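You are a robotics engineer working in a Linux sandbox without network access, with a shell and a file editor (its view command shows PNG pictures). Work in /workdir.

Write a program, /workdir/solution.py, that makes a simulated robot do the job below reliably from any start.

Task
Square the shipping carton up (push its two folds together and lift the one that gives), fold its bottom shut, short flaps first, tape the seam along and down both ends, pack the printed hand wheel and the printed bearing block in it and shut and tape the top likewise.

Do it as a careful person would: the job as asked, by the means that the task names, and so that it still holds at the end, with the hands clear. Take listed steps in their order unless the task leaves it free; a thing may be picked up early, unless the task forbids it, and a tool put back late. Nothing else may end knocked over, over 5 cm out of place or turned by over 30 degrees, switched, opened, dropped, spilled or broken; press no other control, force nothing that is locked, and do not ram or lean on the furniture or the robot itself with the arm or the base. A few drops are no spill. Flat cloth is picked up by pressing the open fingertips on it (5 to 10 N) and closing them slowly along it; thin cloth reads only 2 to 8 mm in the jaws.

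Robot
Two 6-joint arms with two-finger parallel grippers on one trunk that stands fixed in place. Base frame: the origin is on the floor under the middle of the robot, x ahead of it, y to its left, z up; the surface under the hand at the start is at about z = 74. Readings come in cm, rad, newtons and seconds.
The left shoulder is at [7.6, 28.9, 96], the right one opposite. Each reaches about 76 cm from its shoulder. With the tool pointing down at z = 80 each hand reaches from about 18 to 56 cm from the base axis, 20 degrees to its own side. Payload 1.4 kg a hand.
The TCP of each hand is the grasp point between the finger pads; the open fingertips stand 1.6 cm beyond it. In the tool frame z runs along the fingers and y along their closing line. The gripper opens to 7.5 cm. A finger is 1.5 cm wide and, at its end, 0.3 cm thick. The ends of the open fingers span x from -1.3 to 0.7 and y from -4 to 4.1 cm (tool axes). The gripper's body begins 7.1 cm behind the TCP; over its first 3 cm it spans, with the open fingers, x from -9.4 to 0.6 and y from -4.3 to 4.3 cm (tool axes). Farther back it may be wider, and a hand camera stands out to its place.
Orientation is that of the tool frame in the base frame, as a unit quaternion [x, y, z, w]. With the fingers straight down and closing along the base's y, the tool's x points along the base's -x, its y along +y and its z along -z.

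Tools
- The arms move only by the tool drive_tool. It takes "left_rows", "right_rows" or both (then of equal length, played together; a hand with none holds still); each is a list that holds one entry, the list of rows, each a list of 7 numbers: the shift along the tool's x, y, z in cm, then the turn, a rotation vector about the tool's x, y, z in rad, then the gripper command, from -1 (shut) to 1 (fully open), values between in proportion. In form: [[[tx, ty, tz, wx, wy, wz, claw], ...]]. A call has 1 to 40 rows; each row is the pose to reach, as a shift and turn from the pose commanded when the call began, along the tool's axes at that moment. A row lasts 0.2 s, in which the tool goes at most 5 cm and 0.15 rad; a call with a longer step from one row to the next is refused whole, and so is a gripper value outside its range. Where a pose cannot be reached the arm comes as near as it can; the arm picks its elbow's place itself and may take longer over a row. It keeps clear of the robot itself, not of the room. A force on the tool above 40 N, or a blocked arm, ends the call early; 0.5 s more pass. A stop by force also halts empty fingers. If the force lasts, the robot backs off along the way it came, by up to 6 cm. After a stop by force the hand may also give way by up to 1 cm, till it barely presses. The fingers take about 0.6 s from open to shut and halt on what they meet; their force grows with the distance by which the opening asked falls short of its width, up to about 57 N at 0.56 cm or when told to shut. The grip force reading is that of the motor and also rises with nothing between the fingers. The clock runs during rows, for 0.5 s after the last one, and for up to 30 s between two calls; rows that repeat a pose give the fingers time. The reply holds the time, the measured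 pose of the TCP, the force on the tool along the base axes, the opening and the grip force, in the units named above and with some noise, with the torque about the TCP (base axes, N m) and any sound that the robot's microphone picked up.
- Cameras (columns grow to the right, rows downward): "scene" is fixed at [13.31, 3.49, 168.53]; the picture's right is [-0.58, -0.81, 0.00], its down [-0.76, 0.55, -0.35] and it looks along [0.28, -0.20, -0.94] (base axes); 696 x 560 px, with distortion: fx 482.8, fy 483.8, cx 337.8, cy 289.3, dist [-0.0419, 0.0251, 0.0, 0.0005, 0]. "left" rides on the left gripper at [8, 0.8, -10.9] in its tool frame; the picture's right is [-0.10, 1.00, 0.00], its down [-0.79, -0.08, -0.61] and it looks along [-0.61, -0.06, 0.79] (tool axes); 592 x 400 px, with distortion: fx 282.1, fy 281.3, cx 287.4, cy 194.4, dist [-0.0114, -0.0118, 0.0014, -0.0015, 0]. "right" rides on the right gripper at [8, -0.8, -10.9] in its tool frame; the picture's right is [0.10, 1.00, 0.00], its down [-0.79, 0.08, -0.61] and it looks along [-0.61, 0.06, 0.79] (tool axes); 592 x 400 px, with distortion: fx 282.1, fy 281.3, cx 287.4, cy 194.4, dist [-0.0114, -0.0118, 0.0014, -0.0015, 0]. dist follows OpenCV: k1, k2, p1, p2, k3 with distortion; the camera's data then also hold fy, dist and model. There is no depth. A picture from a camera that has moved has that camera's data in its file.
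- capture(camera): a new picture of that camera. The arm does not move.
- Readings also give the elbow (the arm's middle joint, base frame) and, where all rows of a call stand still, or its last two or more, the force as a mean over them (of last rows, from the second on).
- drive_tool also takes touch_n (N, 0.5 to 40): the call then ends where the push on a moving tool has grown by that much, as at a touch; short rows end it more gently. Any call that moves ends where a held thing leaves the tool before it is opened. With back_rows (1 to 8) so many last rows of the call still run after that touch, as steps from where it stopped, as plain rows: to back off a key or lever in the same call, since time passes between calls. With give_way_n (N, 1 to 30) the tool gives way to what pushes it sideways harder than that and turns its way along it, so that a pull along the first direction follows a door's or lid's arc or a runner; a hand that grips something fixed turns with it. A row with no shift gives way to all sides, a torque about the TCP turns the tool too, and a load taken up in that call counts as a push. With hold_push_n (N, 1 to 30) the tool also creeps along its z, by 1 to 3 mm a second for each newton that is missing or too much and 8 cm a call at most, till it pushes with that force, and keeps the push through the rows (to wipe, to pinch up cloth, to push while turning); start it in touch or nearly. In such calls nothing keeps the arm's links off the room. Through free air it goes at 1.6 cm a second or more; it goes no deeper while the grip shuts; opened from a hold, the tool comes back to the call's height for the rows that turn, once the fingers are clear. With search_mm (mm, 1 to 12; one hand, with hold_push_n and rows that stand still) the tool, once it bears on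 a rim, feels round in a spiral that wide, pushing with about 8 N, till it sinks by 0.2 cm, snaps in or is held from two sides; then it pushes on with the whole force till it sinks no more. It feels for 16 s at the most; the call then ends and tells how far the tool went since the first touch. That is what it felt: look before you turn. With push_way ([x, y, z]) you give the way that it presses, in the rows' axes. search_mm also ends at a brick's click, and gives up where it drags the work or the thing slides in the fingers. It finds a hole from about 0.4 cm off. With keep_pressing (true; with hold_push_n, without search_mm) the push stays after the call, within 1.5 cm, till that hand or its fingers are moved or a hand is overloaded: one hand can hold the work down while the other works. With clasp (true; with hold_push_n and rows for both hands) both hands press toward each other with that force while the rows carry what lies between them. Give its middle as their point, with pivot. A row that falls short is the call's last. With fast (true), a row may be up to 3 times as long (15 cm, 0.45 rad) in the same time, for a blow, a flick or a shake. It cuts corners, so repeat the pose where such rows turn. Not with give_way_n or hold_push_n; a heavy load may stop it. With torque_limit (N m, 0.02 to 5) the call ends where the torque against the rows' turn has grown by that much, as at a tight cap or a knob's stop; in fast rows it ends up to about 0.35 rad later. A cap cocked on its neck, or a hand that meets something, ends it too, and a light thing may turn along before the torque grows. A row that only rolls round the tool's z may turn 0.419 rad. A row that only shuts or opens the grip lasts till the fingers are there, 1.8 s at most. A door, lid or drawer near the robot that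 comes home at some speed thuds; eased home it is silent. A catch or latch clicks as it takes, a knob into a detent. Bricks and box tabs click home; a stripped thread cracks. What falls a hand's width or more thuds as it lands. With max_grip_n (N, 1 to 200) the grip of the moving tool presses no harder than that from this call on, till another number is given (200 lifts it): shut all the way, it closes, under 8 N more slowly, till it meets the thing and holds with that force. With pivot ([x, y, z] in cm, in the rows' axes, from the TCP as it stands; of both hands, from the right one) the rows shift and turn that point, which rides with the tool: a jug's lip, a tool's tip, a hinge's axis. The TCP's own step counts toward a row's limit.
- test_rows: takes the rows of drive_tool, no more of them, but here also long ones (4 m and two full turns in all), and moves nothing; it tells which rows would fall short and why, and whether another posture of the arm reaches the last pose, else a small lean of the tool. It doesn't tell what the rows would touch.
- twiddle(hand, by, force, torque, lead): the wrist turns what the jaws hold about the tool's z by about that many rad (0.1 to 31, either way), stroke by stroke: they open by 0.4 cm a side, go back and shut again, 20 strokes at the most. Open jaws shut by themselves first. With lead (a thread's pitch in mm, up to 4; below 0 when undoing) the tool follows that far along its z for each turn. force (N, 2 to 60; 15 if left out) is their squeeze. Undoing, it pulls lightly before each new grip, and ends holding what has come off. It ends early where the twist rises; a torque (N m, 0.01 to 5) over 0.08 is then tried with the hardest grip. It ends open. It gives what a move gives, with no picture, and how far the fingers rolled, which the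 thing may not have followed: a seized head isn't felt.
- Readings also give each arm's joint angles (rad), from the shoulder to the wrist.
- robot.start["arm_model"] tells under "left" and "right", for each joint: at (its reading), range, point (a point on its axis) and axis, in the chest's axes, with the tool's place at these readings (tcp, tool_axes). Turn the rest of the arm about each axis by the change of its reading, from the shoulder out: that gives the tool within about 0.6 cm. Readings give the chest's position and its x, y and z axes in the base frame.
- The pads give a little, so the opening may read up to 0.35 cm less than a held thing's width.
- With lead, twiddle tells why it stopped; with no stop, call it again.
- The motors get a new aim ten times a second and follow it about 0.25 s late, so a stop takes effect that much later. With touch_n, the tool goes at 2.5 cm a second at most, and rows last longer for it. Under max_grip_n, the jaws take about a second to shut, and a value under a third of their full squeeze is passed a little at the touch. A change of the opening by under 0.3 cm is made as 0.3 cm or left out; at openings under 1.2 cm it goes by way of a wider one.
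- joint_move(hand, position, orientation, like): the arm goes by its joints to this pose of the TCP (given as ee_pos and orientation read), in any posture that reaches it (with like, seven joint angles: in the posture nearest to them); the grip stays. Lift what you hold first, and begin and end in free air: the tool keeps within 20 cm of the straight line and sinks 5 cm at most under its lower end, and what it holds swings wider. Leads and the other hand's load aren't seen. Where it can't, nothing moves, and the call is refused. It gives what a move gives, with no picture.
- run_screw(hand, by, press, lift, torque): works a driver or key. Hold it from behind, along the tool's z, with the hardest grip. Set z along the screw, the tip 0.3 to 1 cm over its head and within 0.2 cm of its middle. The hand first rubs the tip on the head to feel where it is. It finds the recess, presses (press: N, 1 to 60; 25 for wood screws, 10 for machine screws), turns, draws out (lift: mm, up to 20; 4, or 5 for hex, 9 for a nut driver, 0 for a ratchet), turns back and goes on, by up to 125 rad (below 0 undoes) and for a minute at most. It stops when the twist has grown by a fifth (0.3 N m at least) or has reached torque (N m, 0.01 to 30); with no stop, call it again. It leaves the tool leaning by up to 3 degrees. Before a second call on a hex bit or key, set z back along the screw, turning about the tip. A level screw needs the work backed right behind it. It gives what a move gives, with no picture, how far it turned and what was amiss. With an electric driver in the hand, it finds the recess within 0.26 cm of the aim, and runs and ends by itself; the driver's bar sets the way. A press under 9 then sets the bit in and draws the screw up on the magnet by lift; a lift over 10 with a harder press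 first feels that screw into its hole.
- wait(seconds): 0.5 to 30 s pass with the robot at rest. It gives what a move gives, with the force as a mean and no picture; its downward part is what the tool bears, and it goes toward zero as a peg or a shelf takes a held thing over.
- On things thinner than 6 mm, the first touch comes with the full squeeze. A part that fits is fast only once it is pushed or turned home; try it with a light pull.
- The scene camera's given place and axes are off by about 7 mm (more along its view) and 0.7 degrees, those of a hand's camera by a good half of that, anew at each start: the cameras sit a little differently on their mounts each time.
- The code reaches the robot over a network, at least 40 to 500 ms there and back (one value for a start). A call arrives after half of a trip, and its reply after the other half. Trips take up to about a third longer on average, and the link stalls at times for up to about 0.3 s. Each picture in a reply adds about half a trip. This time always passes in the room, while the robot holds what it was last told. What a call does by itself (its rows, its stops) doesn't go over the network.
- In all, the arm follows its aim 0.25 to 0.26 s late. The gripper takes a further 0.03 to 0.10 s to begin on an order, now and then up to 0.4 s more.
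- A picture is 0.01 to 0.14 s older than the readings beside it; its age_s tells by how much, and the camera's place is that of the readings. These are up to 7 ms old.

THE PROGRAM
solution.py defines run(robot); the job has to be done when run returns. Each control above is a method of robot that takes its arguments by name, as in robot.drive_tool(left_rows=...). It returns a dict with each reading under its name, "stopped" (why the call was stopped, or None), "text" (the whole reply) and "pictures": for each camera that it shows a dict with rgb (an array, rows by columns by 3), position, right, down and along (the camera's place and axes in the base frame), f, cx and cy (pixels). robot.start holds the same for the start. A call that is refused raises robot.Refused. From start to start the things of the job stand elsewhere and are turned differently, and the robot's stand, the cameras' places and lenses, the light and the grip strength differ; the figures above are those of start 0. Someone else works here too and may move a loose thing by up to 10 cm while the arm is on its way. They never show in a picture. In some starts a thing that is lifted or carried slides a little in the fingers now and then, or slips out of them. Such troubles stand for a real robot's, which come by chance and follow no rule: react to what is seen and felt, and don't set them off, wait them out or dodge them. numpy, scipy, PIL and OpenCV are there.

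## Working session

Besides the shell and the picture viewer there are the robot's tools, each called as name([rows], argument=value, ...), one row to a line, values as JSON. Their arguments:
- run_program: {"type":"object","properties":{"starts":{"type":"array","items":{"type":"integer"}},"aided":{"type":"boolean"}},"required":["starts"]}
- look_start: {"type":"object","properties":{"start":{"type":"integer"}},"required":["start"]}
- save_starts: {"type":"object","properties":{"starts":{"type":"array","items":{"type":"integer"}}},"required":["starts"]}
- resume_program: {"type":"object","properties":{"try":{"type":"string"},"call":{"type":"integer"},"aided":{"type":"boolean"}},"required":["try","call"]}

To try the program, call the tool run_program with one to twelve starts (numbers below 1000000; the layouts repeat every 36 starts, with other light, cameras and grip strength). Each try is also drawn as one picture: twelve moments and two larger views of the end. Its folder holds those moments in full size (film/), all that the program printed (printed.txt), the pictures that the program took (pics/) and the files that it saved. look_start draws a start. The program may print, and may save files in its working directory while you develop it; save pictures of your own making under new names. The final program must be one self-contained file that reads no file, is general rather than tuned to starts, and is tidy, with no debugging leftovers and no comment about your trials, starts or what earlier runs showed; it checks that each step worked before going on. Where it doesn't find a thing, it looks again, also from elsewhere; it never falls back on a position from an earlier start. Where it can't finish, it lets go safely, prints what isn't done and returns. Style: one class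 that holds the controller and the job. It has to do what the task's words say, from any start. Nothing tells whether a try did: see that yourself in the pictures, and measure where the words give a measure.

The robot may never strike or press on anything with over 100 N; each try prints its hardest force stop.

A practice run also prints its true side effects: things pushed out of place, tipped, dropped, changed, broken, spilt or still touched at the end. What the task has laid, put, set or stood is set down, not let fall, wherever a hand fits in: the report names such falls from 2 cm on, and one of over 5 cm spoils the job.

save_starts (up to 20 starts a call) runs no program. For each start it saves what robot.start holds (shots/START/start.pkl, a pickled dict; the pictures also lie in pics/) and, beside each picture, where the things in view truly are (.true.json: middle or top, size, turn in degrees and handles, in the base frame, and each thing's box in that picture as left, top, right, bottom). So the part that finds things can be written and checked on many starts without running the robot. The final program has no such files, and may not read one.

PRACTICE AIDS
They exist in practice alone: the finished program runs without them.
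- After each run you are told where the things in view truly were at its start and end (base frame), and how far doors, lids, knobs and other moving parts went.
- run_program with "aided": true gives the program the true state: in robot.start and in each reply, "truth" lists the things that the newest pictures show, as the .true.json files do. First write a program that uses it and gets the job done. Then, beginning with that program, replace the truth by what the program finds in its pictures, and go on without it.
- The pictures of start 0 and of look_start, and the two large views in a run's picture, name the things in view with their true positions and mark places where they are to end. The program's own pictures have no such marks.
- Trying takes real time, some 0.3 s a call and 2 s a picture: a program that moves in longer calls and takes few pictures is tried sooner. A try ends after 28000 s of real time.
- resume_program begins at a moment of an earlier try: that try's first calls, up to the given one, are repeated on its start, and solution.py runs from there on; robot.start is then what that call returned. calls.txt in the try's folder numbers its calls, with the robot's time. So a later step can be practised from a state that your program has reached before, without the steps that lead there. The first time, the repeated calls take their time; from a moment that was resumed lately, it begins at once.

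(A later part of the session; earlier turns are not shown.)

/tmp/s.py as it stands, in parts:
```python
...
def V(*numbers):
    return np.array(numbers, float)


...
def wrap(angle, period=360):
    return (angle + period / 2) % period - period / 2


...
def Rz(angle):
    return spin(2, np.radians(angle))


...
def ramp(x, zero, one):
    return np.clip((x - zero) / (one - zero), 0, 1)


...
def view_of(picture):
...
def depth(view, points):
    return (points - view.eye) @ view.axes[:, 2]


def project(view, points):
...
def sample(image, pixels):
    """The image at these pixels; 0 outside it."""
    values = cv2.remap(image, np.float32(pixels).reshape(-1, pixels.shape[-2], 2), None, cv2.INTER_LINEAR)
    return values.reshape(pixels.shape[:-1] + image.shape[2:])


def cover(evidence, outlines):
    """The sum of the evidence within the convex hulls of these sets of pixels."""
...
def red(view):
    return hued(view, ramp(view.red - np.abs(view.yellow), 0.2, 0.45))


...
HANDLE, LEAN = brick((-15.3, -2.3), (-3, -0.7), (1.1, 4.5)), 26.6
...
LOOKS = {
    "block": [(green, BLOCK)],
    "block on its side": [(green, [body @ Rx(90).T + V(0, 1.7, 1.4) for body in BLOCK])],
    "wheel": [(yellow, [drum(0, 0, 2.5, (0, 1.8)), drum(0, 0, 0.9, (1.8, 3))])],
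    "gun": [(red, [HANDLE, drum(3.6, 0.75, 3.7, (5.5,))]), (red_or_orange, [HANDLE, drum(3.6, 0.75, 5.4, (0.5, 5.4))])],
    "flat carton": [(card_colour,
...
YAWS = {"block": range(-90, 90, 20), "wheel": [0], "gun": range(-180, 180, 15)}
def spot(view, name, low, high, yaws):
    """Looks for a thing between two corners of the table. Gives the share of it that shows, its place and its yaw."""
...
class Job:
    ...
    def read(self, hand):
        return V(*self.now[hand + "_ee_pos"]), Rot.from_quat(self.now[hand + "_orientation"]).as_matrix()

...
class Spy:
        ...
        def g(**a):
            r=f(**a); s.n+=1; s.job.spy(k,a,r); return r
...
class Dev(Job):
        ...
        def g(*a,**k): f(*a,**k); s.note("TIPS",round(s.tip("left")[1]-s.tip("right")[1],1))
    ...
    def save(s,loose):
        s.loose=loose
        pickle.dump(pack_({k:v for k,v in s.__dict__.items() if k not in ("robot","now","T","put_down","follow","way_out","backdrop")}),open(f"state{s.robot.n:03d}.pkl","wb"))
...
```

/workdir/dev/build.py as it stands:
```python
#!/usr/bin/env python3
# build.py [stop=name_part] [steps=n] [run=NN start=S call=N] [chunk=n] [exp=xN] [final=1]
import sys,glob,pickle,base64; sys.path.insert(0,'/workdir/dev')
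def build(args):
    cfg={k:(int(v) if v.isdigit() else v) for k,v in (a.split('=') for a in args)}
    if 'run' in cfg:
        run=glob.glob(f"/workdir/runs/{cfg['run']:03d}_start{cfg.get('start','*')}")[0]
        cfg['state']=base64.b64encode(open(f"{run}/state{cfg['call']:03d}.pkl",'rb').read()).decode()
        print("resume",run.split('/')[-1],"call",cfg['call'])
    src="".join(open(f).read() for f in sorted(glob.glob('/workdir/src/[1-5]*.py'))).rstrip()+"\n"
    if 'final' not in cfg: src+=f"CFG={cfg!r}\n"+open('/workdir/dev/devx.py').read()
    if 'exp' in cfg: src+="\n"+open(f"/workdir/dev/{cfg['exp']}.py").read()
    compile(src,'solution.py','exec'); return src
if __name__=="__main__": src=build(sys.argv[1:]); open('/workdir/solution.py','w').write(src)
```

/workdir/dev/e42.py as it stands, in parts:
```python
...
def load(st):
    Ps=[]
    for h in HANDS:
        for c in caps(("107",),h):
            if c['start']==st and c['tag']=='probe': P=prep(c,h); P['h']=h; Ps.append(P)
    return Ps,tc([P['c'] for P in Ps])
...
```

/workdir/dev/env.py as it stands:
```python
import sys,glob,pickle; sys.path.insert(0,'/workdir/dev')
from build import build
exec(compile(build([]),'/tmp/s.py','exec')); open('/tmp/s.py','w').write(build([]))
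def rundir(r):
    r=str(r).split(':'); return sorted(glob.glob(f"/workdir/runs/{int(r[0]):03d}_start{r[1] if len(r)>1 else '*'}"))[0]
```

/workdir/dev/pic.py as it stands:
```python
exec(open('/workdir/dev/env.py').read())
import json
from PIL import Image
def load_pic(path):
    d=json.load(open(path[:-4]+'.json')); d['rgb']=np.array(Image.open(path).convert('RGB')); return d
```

View /tmp/a.png

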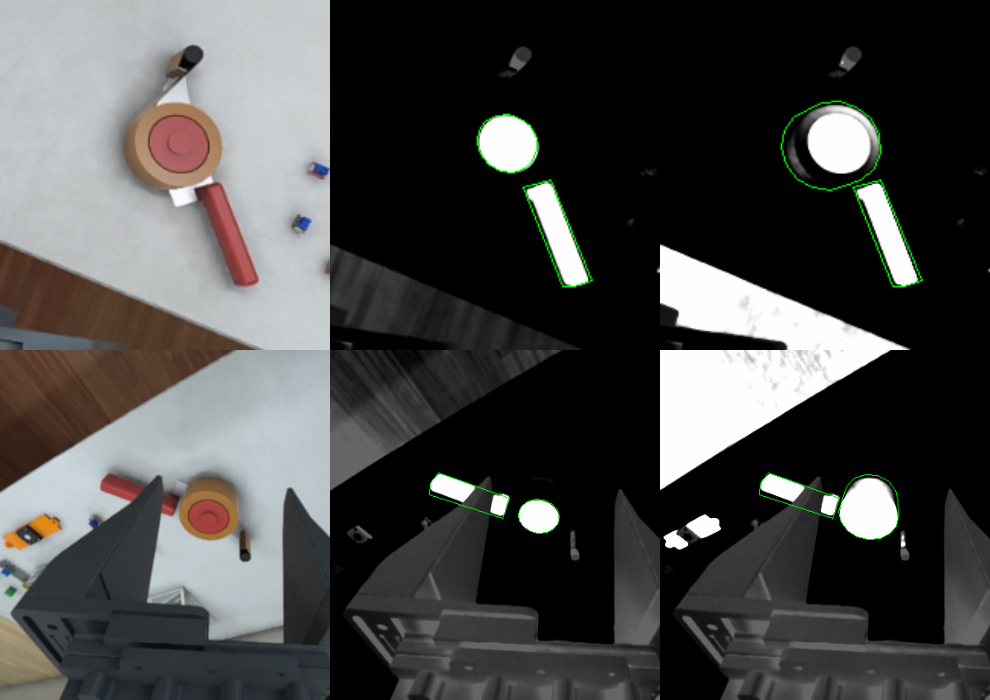

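```bash
cd /workdir && cat > dev/endv.py <<'EOF'
# montage of the last scene picture that the program took in each start of a run, cut to the carton
exec(open('/workdir/dev/pic.py').read())
import sys
ims=[]
for d in sorted(glob.glob(f'/workdir/runs/{int(sys.argv[1]):03d}_start*')):
    p=load_pic(sorted(glob.glob(d+'/pics/*scene.png'))[-1]); v=view_of(p)
    pts=V(*product(np.arange(36,54,1.5),np.arange(-20,8,1.5),[82])); around=V(*product((-7,0,7),(-5,0,5),(0,)))
    c=pts[np.argmax(sample(np.float32(ramp(v.red+v.yellow,.1,.3)*ramp(v.bright,-1.2,-.7)),project(v,pts[:,None]+around)).sum(1))]
    px=project(v,c); r=19*v.lens[0]/depth(v,c)
    im=cv2.resize(cv2.getRectSubPix(p['rgb'],(int(2*r),int(2*r)),tuple(map(float,px))),(250,250),interpolation=cv2.INTER_CUBIC)
    cv2.putText(im,d.split('start')[1],(3,16),0,.6,(0,255,255),2); ims.append(im)
ims+=[0*ims[0]]*(-len(ims)%4)
Image.fromarray(np.vstack([np.hstack(ims[i:i+4]) for i in range(0,len(ims),4)])).save('/tmp/a.png')
EOF
python3 dev/endv.py 120
cat > dev/e63.py <<'EOF'
exec(open('/workdir/dev/pic.py').read())
def shares(v,pl,y):
    out=[]
    for col,bodies in LOOKS['gun']:
        o=[project(v,pl+b@Rz(y).T) for b in bodies]; out.append((cover(col(v),o),cover(np.ones_like(v.open),o)))
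    a=cv2.contourArea(cv2.convexHull(np.float32(project(v,pl+HANDLE@Rz(y).T))))
    h=cover(red(v),[project(v,pl+HANDLE@Rz(y).T)])/max(a,30)
    return (out[0][0]+out[1][0])/max(out[0][1]+out[1][1],2.5*a,30), out[0][0]/max(out[0][1],1.2*a,30), h
rows=[]
for d in sorted(glob.glob('/workdir/runs/11[124]_start*')):
    caps=sorted(glob.glob(d+'/cap*.pkl'))
    for f in caps[::5]:
        c=pickle.load(open(f,'rb')); g=c['truth'].get('red tape gun'); v=view_of(c['pic'])
        s,pl,y=spot(v,'gun',(16,-80),(82,36),YAWS['gun'])
        ok=bool(g) and np.hypot(*(pl-g['centre'])[:2])<4.5 and abs(wrap(y-g['yaw']))<20
        rows.append((ok,'scene' in f,s,*shares(v,pl,y),f[14:]))
pickle.dump(rows,open('/tmp/g.pkl','wb'))
for scene in (1,0):
  for ok in (1,0):
    R=np.array([r[2:6] for r in rows if r[0]==ok and r[1]==scene]); print('scene',scene,'ok',ok,len(R))
    for n,k in (('now',0),('red',2)): print('  ',n,np.round(np.percentile(np.minimum(R[:,k],1.6*R[:,3]),[2,5,10,25,50,75,90,95,98,100])*100))
print([(r[-1],round(r[2],2),round(r[4],2)) for r in rows if not r[0] and min(r[4],1.6*r[5])>0.4])
EOF
time python3 dev/e63.py
```

```text
scene 1 ok 1 156
   now [-41. -13.   2.  41.  72.  78.  81.  83.  84.  85.]
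   red [-41. -13.   5.  50.  75.  79.  82.  82.  84.  85.]
scene 1 ok 0 123
   now [-130. -121. -110.  -65.  -12.   58.   73.   79.   82.   83.]
   red [-130. -121. -110.  -65.  -15.   63.   74.   79.   83.   86.]
scene 0 ok 1 40
   now [ 0. 15. 18. 34. 56. 70. 80. 81. 82. 83.]
   red [ 0. 15. 21. 34. 58. 75. 82. 85. 86. 87.]
scene 0 ok 0 94
   now [-129. -110.  -86.  -38.    0.    0.    7.   21.   41.   93.]
   red [-129. -110.  -89.  -41.   -0.    0.    7.   20.   30.   81.]
[('111_start130/cap018_right.pkl', 0.55, 0.83), ('111_start130/cap079_scene.pkl', np.float64(0.71), 0.72), ('111_start131/cap080_scene.pkl', np.float64(0.8), 0.79), ('111_start132/cap293_scene.pkl', np.float64(0.7), 0.7), ('111_start132/cap369_left.pkl', np.float64(0.93), 0.81), ('111_start132/cap379_scene.pkl', np.float64(0.7), 0.7), ('111_start132/cap391_scene.pkl', np.float64(0.7), 0.69), ('111_start133/cap261_scene.pkl', np.float64(0.63), 0.73), ('111_start137/cap002_scene.pkl', np.float64(0.83), 0.86), ('111_start137/cap081_scene.pkl', np.float64(0.8), 0.85), ('111_start138/cap079_scene.pkl', np.float64(0.83), 0.83), ('112_start132/cap081_scene.pkl', np.float64(0.71), 0.71), ('112_start132/cap346_scene.pkl', np.float64(0.7), 0.7), ('112_start141/cap078_scene.pkl', np.float64(0.79), 0.8), ('112_start141/cap325_scene.pkl', np.float64(0.78), 0.79), ('112_start144/cap262_scene.pkl', np.float64(0.82), 0.83), ('112_start145/cap261_scene.pkl', np.float64(0.82), 0.81), ('112_start145/cap306_scene.pkl', np.float64(0.37), 0.45), ('112_start146/cap002_scene.pkl', 0.73, 0.85), ('112_start146/cap105_scene.pkl', 0.73, 0.85), ('112_start149/cap344_scene.pkl', np.float64(0.66), 0.67), ('112_start150/cap108_scene.pkl', np.float64(0.72), 0.76), ('112_start150/cap263_scene.pkl', np.float64(0.69), 0.75), ('114_start101/cap080_scene.pkl',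 np.float64(0.73), 0.76), ('114_start108/cap002_scene.pkl', 0.55, 0.83), ('114_start108/cap088_scene.pkl', 0.55, 0.83), ('114_start108/cap147_scene.pkl', 0.55, 0.83), ('114_start151/cap305_scene.pkl', np.float64(0.59), 0.75), ('114_start152/cap271_scene.pkl', np.float64(0.78), 0.77), ('114_start176/cap195_scene.pkl', np.float64(0.32), 0.59), ('114_start176/cap215_scene.pkl', np.float64(0.32), 0.59), ('114_start176/cap235_scene.pkl', np.float64(0.32), 0.59), ('114_start179/cap002_scene.pkl', np.float64(0.73), 0.73), ('114_start179/cap086_scene.pkl', np.float64(0.73), 0.73), ('114_start179/cap113_scene.pkl', np.float64(0.73), 0.72), ('114_start179/cap146_scene.pkl', np.float64(0.73), 0.73), ('114_start179/cap286_scene.pkl', np.float64(0.73), 0.73), ('114_start179/cap304_scene.pkl', np.float64(0.72), 0.72), ('114_start179/cap351_scene.pkl', np.float64(0.72), 0.72), ('114_start179/cap445_scene.pkl', np.float64(0.73), 0.73), ('114_start197/cap002_scene.pkl', 0.56, 0.91), ('114_start197/cap111_scene.pkl', 0.56, 0.91), ('114_start197/cap144_scene.pkl', 0.57, 0.91), ('114_start197/cap460_scene.pkl', 0.55, 0.9)]
real	3m27.763s
user	2m54.930s
sys	0m42.802s
```

View /tmp/a.png

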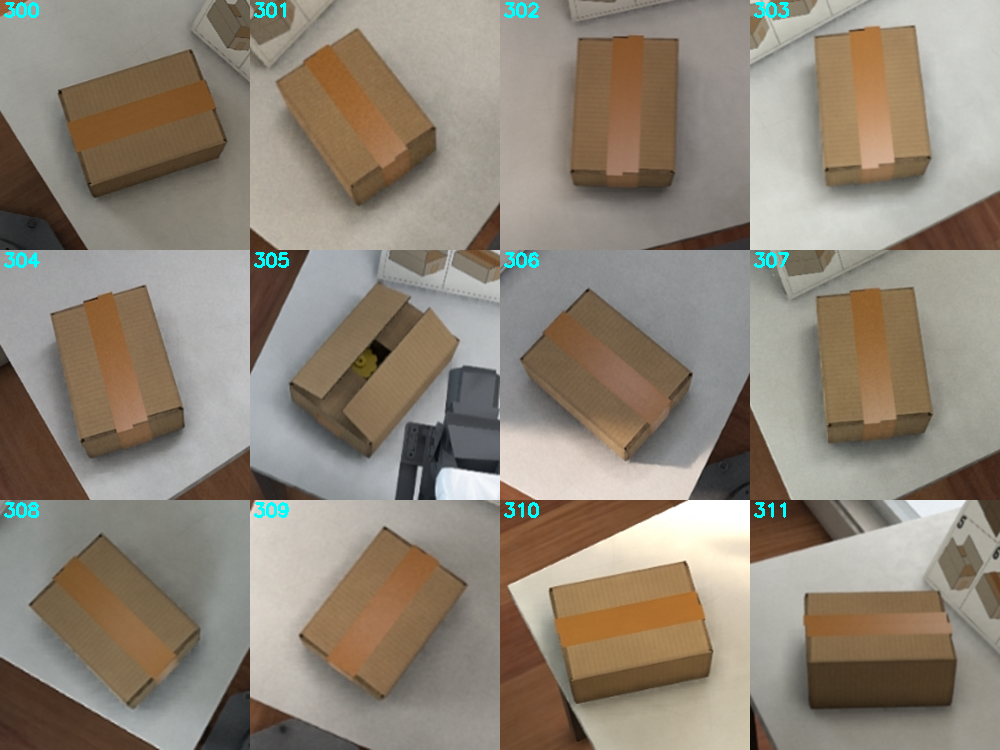

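```bash
cd /workdir && cat src/1z_vision.py
```

```text
# Pictures. The tints are logarithms, measured against the grey of the table. Open is 0 where an arm is in the way,
# new is 0 where the background shows as it did at first.
View = namedtuple("View", "eye axes lens dist red yellow bright open new")


def ramp(x, zero, one):
    return np.clip((x - zero) / (one - zero), 0, 1)


def blurred(image, sigma):
    return cv2.GaussianBlur(np.float32(image), (0, 0), sigma)


def view_of(picture):
    r, g, b = np.moveaxis(np.log(blurred(picture["rgb"], 0.7) + 4), -1, 0)
    tints, glare = np.array([r - g, g - b, g]), picture["rgb"].max(-1) > 250
    grey = (np.abs(tints[0]) + np.abs(tints[1]) < 0.4) & (g >= np.median(g[~glare])) & ~glare
    tints -= np.median(tints[:, grey if grey.any() else ~glare], axis=1)[:, None, None]
    return View(V(*picture["position"]), np.column_stack([picture[axis] for axis in ("right", "down", "along")]),
                V(picture["f"], picture.get("fy", picture["f"]), picture["cx"], picture["cy"]),
                picture.get("dist", np.zeros(5)), *tints, np.ones_like(g), np.ones_like(g))


def against(view, backdrop):
    change = np.abs(np.subtract(view[4:7], backdrop[4:7])).T @ V(2, 2, 1)
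    return view._replace(new=np.float32(1 - ramp(blurred(change.T, 0.8), 0.22, 0.1) * backdrop.open))


def depth(view, points):
    return (points - view.eye) @ view.axes[:, 2]


def project(view, points):
    x, y, z = np.moveaxis((points - view.eye) @ view.axes, -1, 0)
    x, y = x / np.maximum(z, 0.5), y / np.maximum(z, 0.5)
    (k1, k2, p1, p2, k3), r = view.dist, np.minimum(x * x + y * y, 2)
    gain = 1 + r * (k1 + r * (k2 + r * k3))
    return np.stack([x * gain + 2 * p1 * x * y + p2 * (r + 2 * x * x),
                     y * gain + 2 * p2 * x * y + p1 * (r + 2 * y * y)], -1) * view.lens[:2] + view.lens[2:]


def sample(image, pixels):
    """The image at these pixels; 0 outside it."""
    values = cv2.remap(image, np.float32(pixels).reshape(-1, pixels.shape[-2], 2), None, cv2.INTER_LINEAR)
    return values.reshape(pixels.shape[:-1] + image.shape[2:])


def cover(evidence, outlines):
    """The sum of the evidence within the convex hulls of these sets of pixels."""
    low = np.maximum(np.min([outline.min(0) for outline in outlines], 0), 0).astype(int)
    high = np.maximum(np.max([outline.max(0) for outline in outlines], 0) + 2, 0).astype(int)
    part = evidence[low[1]:high[1], low[0]:high[0]]
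    if not part.size:
        return 0.0
    mask = np.zeros((3 * part.shape[0], 3 * part.shape[1]), np.uint8)
    for outline in outlines:
        cv2.fillConvexPoly(mask, cv2.convexHull(np.int32(16 * (3 * (outline - low) + 1))), 255, shift=4)
    return float((cv2.resize(mask, part.shape[::-1], interpolation=cv2.INTER_AREA) * part).sum()) / 255


def climb(merit, start, spread, rounds=16, crowd=36):
    """The best merit near a start and its parameters, found by closing in on the best of a crowd of guesses."""
    random, spread = np.random.default_rng(0), V(*spread)
    middle, scatter, best = np.zeros(len(spread)), np.eye(len(spread)), (merit(V(*start)), V(*start))
    weights = np.log((crowd // 4 + 1) / np.arange(1, crowd // 4 + 1))
    weights /= weights.sum()
    for _ in range(rounds):
        guesses = random.multivariate_normal(middle, scatter, crowd)
        merits = V(*[merit(start + guess * spread) for guess in guesses])
        top = guesses[np.argsort(-merits)[:len(weights)]]
        best = top_rated(best, (merits.max(), start + top[0] * spread))
        scatter = 0.5 * scatter + 0.45 * ((top - middle).T * weights) @ (top - middle)
        middle = weights @ top
    return best


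def card_colour(view):
    """From -1 to 1: how much each pixel speaks for cardboard."""
    warm, hue = view.red + view.yellow, view.red - 0.65 * view.yellow
    tan = ramp(warm - 0.12 * np.clip(view.bright, 0, 1), 0.12, 0.3)
    odd = np.maximum(np.maximum(ramp(hue, 0.07, 0.15), ramp(hue, -0.18, -0.3)), ramp(warm, 0.75, 0.9))
    evidence = tan * (1 - 1.5 * odd) - (1 - tan) * (0.15 + 0.85 * ramp(view.bright, -1.6, -0.8))
    return np.float32(np.minimum(evidence, 2 * view.new - 1) * view.open)


def contrast(view, sigma=1.1):
    """For each pixel, the strength of the edge there times the cosine and the sine of twice its direction."""
    dx, dy = (cv2.Sobel(np.float32(view.bright), -1, *order) / 8 for order in ((1, 0), (0, 1)))
    doubled = blurred(np.dstack([dy * dy - dx * dx, -2 * dx * dy]), sigma)
    size = np.linalg.norm(doubled, axis=-1) + 1e-9
    strength = np.sqrt(size) / (np.sqrt(size) + 0.03) * view.open * cv2.dilate(view.new, np.ones((3, 3)))
    return np.float32(doubled * (strength / size)[..., None])


def edge_merit(view, edges, quads):
    """How well the edges of these parallelograms show, as far as they don't hide each other; in pixels."""
    share = ((np.arange(8) + 0.5) / 8)[:, None]
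    first, second = quads.reshape(-1, 1, 3), np.roll(quads, 1, 1).reshape(-1, 1, 3)
    points = first + share * (second - first)
    sides = np.stack([quads[:, 1] - quads[:, 0], quads[:, 3] - quads[:, 0]], 1)
    inverses = np.linalg.inv(np.concatenate([sides, unit(np.cross(sides[:, 0], sides[:, 1]))[:, None]], 1))
    eye, local = (view.eye - quads[:, :1]) @ inverses, (points.reshape(-1, 3) - quads[:, :1]) @ inverses
    hit = local + (eye - local) * (local[..., 2:] / (local[..., 2:] - eye[..., 2:] + 1e-9))
    hidden = ((local[..., 2] * np.sign(eye[..., 2]) < -0.08) & (np.abs(hit[..., :2] - 0.5).max(-1) < 0.49)).any(0)
    pixels = project(view, points)
    dx, dy = (pixels[:, -1] - pixels[:, 0]).T * 8 / 7
    length = np.hypot(dx, dy) + 1e-6
    doubled = np.column_stack([dx * dx - dy * dy, 2 * dx * dy])
    shown = (sample(edges, pixels) * doubled[:, None]).sum(-1) / length[:, None]
    shown = np.maximum(shown, 0) - 0.15 * length[:, None] * sample(view.open, pixels)
    return shown.ravel() @ ~hidden / 8


def carton_judge(view):
    """A function that tells how well a state of the carton explains the view, in cm²."""
    colour, edges = card_colour(view), contrast(view)
    size = np.linalg.norm(view.eye - MIDDLE) / view.lens[0]

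    def judge(carton):
        quads = panels(carton)
        return size ** 2 * cover(colour, project(view, quads)) + 1.5 * size * edge_merit(view, edges, quads)
    return judge


def fit_carton(judge, guess, loose=1.0, bends=()):
    """The merit and the state of the carton that does best before a judge, starting from a guess. Bends are the
    angles that its upper flaps may have taken."""
    up = int(guess.axes[2, 2] > 0)
    free = [] if not bends or not standing(guess) else [0, 2] if guess.flaps[up, ::2].min() > 35 else [0, 1, 2, 3]

    def state(x):
        angles = guess.flaps.copy()
        angles[up, free] += x[4:]
        return resting(guess.centre[:2] + x[:2], Rz(x[2]) @ guess.axes, np.clip(guess.shear + x[3], 2, 178), angles)

    def merit(x):
        unfolded = (guess.flaps[up, free] > 40) & (guess.flaps[up, free] + x[4:] < 35)
        return judge(state(x)) - np.minimum(0.015 * x[4:] ** 2, 14).sum() - 10 * unfolded.sum()
    spread = (loose, loose, 4 * loose, 6 * (guess.shear > 8), *[0] * len(free))
    best, x = climb(merit, np.zeros(len(spread)), spread, 12)
    if free:
        for k in 2 * list(range(len(free))):
            x = max((np.r_[x[:4 + k], angle - guess.flaps[up, free[k]], x[5 + k:]] for angle in bends), key=merit)
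        best, x = climb(merit, x, (0.3, 0.3, 1.5, 3, *[3] * len(free)), 12)
    return best, state(x)


def tumbled(view, judge, carton):
    """The three likeliest ways in which the carton may have come to lie after a fall. Small turns are preferred."""
    places = V(*product(range(-24, 25, 2), range(-24, 25, 2), [TABLE + 8])) + carton.centre * V(1, 1, 0)
    around = V(*product((-7, 0, 7), (-7, 0, 7), (-4, 4)))
    place = places[np.argmax(sample(card_colour(view), project(view, places[:, None] + around)).sum(1))]
    lying = [R @ spin for R in (LYING, Rx(180) @ LYING) for spin in (np.eye(3), Rz(carton.shear))]
    guesses = [resting(place[:2] + shift, Rz(yaw) @ R, carton.shear, carton.flaps)
               for R in [np.eye(3), BOTTOM_UP] + lying for yaw in range(0, 360, 20)
               for shift in product((-3, 0, 3), repeat=2)]
    return sorted(guesses, key=lambda guess: 15 * apart(guess, carton)[1] - judge(guess))[:3]


def blanked(view, carton, margin=1):
    """The view without what the carton hides, and a margin of pixels round that."""
    left = view.open.copy()
    for quad in project(view, panels(carton)):
        cv2.fillConvexPoly(left, np.int32(np.round(quad)), 0)
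    return view._replace(open=cv2.erode(left, np.ones((3, 3)), iterations=margin))


def in_sight(view, carton):
    return sample(view.open, project(view, panels(carton))).mean()


def misfit(view, carton):
    """The share of the carton's outline that isn't cardboard, plus the share of a rim round it that is."""
    colour, quads = card_colour(view), project(view, panels(carton))
    rim = 2 * view.lens[0] / depth(view, carton.centre) * V(*product((-1, 1), (-1, 1)))
    grown = (quads[:, :, None] + rim).reshape(12, -1, 2)
    tan, whole = np.maximum(colour, 0), cover(view.open, quads) + 1
    return cover(np.maximum(-colour, 0), quads) / whole + (cover(tan, grown) - cover(tan, quads)) / whole


def tape_shows(view, carton):
    """Tells whether the upper seam is redder than the flaps beside it, or shinier, all along."""
    points = carton.centre + WALL * Z + V(*product(np.arange(-9, 10, 1.5), (-5, -1, 0, 1, 5), [0])) @ carton.axes.T
    pixels, stripe = project(view, points.reshape(-1, 5, 3)), V(-3, 2, 2, 2, -3) / 6
    redder, brighter = (sample(np.float32(tint), pixels) @ stripe for tint in (view.red, view.bright))
    return np.mean(redder + 0.4 * np.maximum(brighter, 0) > 0.05) > 0.8


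def sighting(view, carton):
    """The flat carton, moved and turned in space until it fits a view whose own pose is in doubt."""
    judge = carton_judge(view)

    def moved(x):
        return carton._replace(centre=carton.centre + x[:3],
                               axes=Rot.from_rotvec(np.radians(x[3:])).as_matrix() @ carton.axes)
    x = np.zeros(6)
    for spread in ((2, 2, 2, 2, 2, 3), (0.4, 0.4, 0.4, 1.5, 1.5, 1)):
        x = climb(lambda x: judge(moved(x)), x, spread, 18)[1]
    return moved(x)


def hued(view, share):
    """From -1 to 1, for a colour that each pixel has to this share. Dark pixels say little."""
    return np.float32((share - (1 - share) * (0.2 + 0.8 * ramp(view.bright, -1.6, -0.8))) * view.open)


def green(view):
    return hued(view, ramp(-view.red, 0.15, 0.35) * ramp(view.yellow, -0.1, 0.1))


def yellow(view):
    return hued(view, ramp(view.yellow - 1.5 * np.abs(view.red), 0.2, 0.45))


def red(view):
    return hued(view, ramp(view.red - np.abs(view.yellow), 0.2, 0.45))


def red_or_orange(view):
    return hued(view, ramp(2 * view.red + np.maximum(view.yellow, 0), 0.7, 1.0) * ramp(view.red, 0.2, 0.3))


def printed(view):
    """Small patches that are warmer in colour than what lies round them."""
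    window = np.ones((int(view.lens[0] / 6),) * 2, np.uint8)
    return hued(view, ramp(cv2.morphologyEx(blurred(view.red + view.yellow, 2), cv2.MORPH_TOPHAT, window), 0.07, 0.15))


def brick(xs, ys, zs):
    return V(*product(xs, ys, zs))


def drum(x, y, radius, zs):
    return V(*[V(x, y, z) + radius * heading(angle) for angle in range(0, 360, 24) for z in zs])


# How things look: colours, each with the convex bodies that have it, from the table under the thing's middle.
HANDLE, LEAN = brick((-15.3, -2.3), (-3, -0.7), (1.1, 4.5)), 26.6
BLOCK = [brick((-3.6, 3.6), (-1.4, 1.4), (0, 0.8)), drum(0, 1.7, 1.7, (-1.4, 1.4))[:, [0, 2, 1]]]
LOOKS = {
    "block": [(green, BLOCK)],
    "block on its side": [(green, [body @ Rx(90).T + V(0, 1.7, 1.4) for body in BLOCK])],
    "wheel": [(yellow, [drum(0, 0, 2.5, (0, 1.8)), drum(0, 0, 0.9, (1.8, 3))])],
    "gun": [(red, [HANDLE, drum(3.6, 0.75, 3.7, (5.5,))]), (red_or_orange, [HANDLE, drum(3.6, 0.75, 5.4, (0.5, 5.4))])],
    "flat carton": [(card_colour,
                     [brick((x, x + 12.4), (y, y + 12.2), (0.6,)) for x in (-12.4, 0) for y in (-18.3, -6.1, 6.1)])],
    "leaflet": [(printed, [brick((0,), (y - 4.2, y + 4.2), zs) @ Ry(LEAN).T
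                           for y in (-15.4, -5.1, 5.1, 15.4) for zs in ((3.5, 10.5), (16, 24))])]}
YAWS = {"block": range(-90, 90, 20), "wheel": [0], "gun": range(-180, 180, 15)}


def spot(view, name, low, high, yaws):
    """Looks for a thing between two corners of the table. Gives the share of it that shows, its place and its yaw."""
    looks = [(colour(view), bodies) for colour, bodies in LOOKS[name]]
    size = np.ptp(np.vstack(looks[0][1]), axis=0).max()
    step = 0.6 + size / 30
    places = V(*product(np.arange(low[0], high[0], step), np.arange(low[1], high[1], step), [TABLE]))
    probes = [np.vstack([body.mean(0) + share * (body[::len(body) // 9 + 1] - body.mean(0))
                         for body in bodies for share in (0.3, 0.75)]) for _, bodies in looks]
    scores = [sum(sample(evidence, project(view, places[:, None] + points @ Rz(yaw).T)).mean(1)
                  for (evidence, _), points in zip(looks, probes)) for yaw in yaws]
    turn, place = np.unravel_index(np.argmax(scores), np.shape(scores))

    def merit(x, looks=looks):
        return sum(cover(evidence, [project(view, V(x[0], x[1], TABLE) + body @ Rz(x[2]).T) for body in bodies])
                   for evidence, bodies in looks)
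    best, x = climb(merit, V(*places[place, :2], yaws[turn]), (step, step, np.ptp(yaws[:2]) / 2), 12, 24)

    def area(body):
        return cv2.contourArea(cv2.convexHull(np.float32(project(view, V(x[0], x[1], TABLE) + body @ Rz(x[2]).T))))
    framed = merit(x, [(np.ones_like(view.open), bodies) for _, bodies in looks])
    if name == "gun":  # only its handle tells how it is turned
        share = min(best / max(framed, 2.5 * area(HANDLE), 30),
                    1.6 * merit(x, [(looks[0][0], [HANDLE])]) / max(area(HANDLE), 30))
    else:
        share = best / max(framed, 0.4 * sum(area(body) for _, bodies in looks for body in bodies), 30)
    return share, V(x[0], x[1], TABLE), x[2]


def table_edges(view):
    """The near edge's x and the left edge's y, where the grey top gives way to the floor."""
    warm = view.red + view.yellow
    top = ramp(np.abs(warm), 0.25, 0.15) * ramp(view.bright, -1.1, -0.7)
    floor = np.maximum(ramp(view.red - 0.5 * view.yellow, 0.1, 0.18) * ramp(view.yellow, 0.05, 0.15),
                       ramp(view.bright, -0.9, -1.3))
    xs, ys = np.arange(12, 60, 0.25), np.arange(-70, 45, 0.25)
    pixels = project(view, V(*product(xs, ys, [TABLE])).reshape(len(xs), -1, 3))
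    top, floor = (sample(np.float32(image * view.open), pixels) for image in (top, floor))
    near = (floor[:-6] * top[6:]).sum(1) + (floor[:-6] * top[3:-3]).sum(1)
    edge = xs[np.argmax(near * (xs[:-6] < 42)) + 2]
    left = ((floor[:, 6:] * top[:, :-6]).T + (floor[:, 6:] * top[:, 3:-3]).T) @ (xs > edge)
    return edge, ys[np.argmax(left * (ys[:-6] > 0)) + 4]
```

```bash
cd /workdir && cat dev/e63.py && cat dev/pic.py && cat dev/env.py
```

```text
exec(open('/workdir/dev/pic.py').read())
def shares(v,pl,y):
    out=[]
    for col,bodies in LOOKS['gun']:
        o=[project(v,pl+b@Rz(y).T) for b in bodies]; out.append((cover(col(v),o),cover(np.ones_like(v.open),o)))
    a=cv2.contourArea(cv2.convexHull(np.float32(project(v,pl+HANDLE@Rz(y).T))))
    h=cover(red(v),[project(v,pl+HANDLE@Rz(y).T)])/max(a,30)
    return (out[0][0]+out[1][0])/max(out[0][1]+out[1][1],2.5*a,30), out[0][0]/max(out[0][1],1.2*a,30), h
rows=[]
for d in sorted(glob.glob('/workdir/runs/11[124]_start*')):
    caps=sorted(glob.glob(d+'/cap*.pkl'))
    for f in caps[::5]:
        c=pickle.load(open(f,'rb')); g=c['truth'].get('red tape gun'); v=view_of(c['pic'])
        s,pl,y=spot(v,'gun',(16,-80),(82,36),YAWS['gun'])
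        ok=bool(g) and np.hypot(*(pl-g['centre'])[:2])<4.5 and abs(wrap(y-g['yaw']))<20
        rows.append((ok,'scene' in f,s,*shares(v,pl,y),f[14:]))
pickle.dump(rows,open('/tmp/g.pkl','wb'))
for scene in (1,0):
  for ok in (1,0):
    R=np.array([r[2:6] for r in rows if r[0]==ok and r[1]==scene]); print('scene',scene,'ok',ok,len(R))
    for n,k in (('now',0),('red',2)): print('  ',n,np.round(np.percentile(np.minimum(R[:,k],1.6*R[:,3]),[2,5,10,25,50,75,90,95,98,100])*100))
print([(r[-1],round(r[2],2),round(r[4],2)) for r in rows if not r[0] and min(r[4],1.6*r[5])>0.4])
exec(open('/workdir/dev/env.py').read())
import json
from PIL import Image
def load_pic(path):
    d=json.load(open(path[:-4]+'.json')); d['rgb']=np.array(Image.open(path).convert('RGB')); return d
import sys,glob,pickle; sys.path.insert(0,'/workdir/dev')
from build import build
exec(compile(build([]),'/tmp/s.py','exec')); open('/tmp/s.py','w').write(build([]))
def rundir(r):
    r=str(r).split(':'); return sorted(glob.glob(f"/workdir/runs/{int(r[0]):03d}_start{r[1] if len(r)>1 else '*'}"))[0]
```

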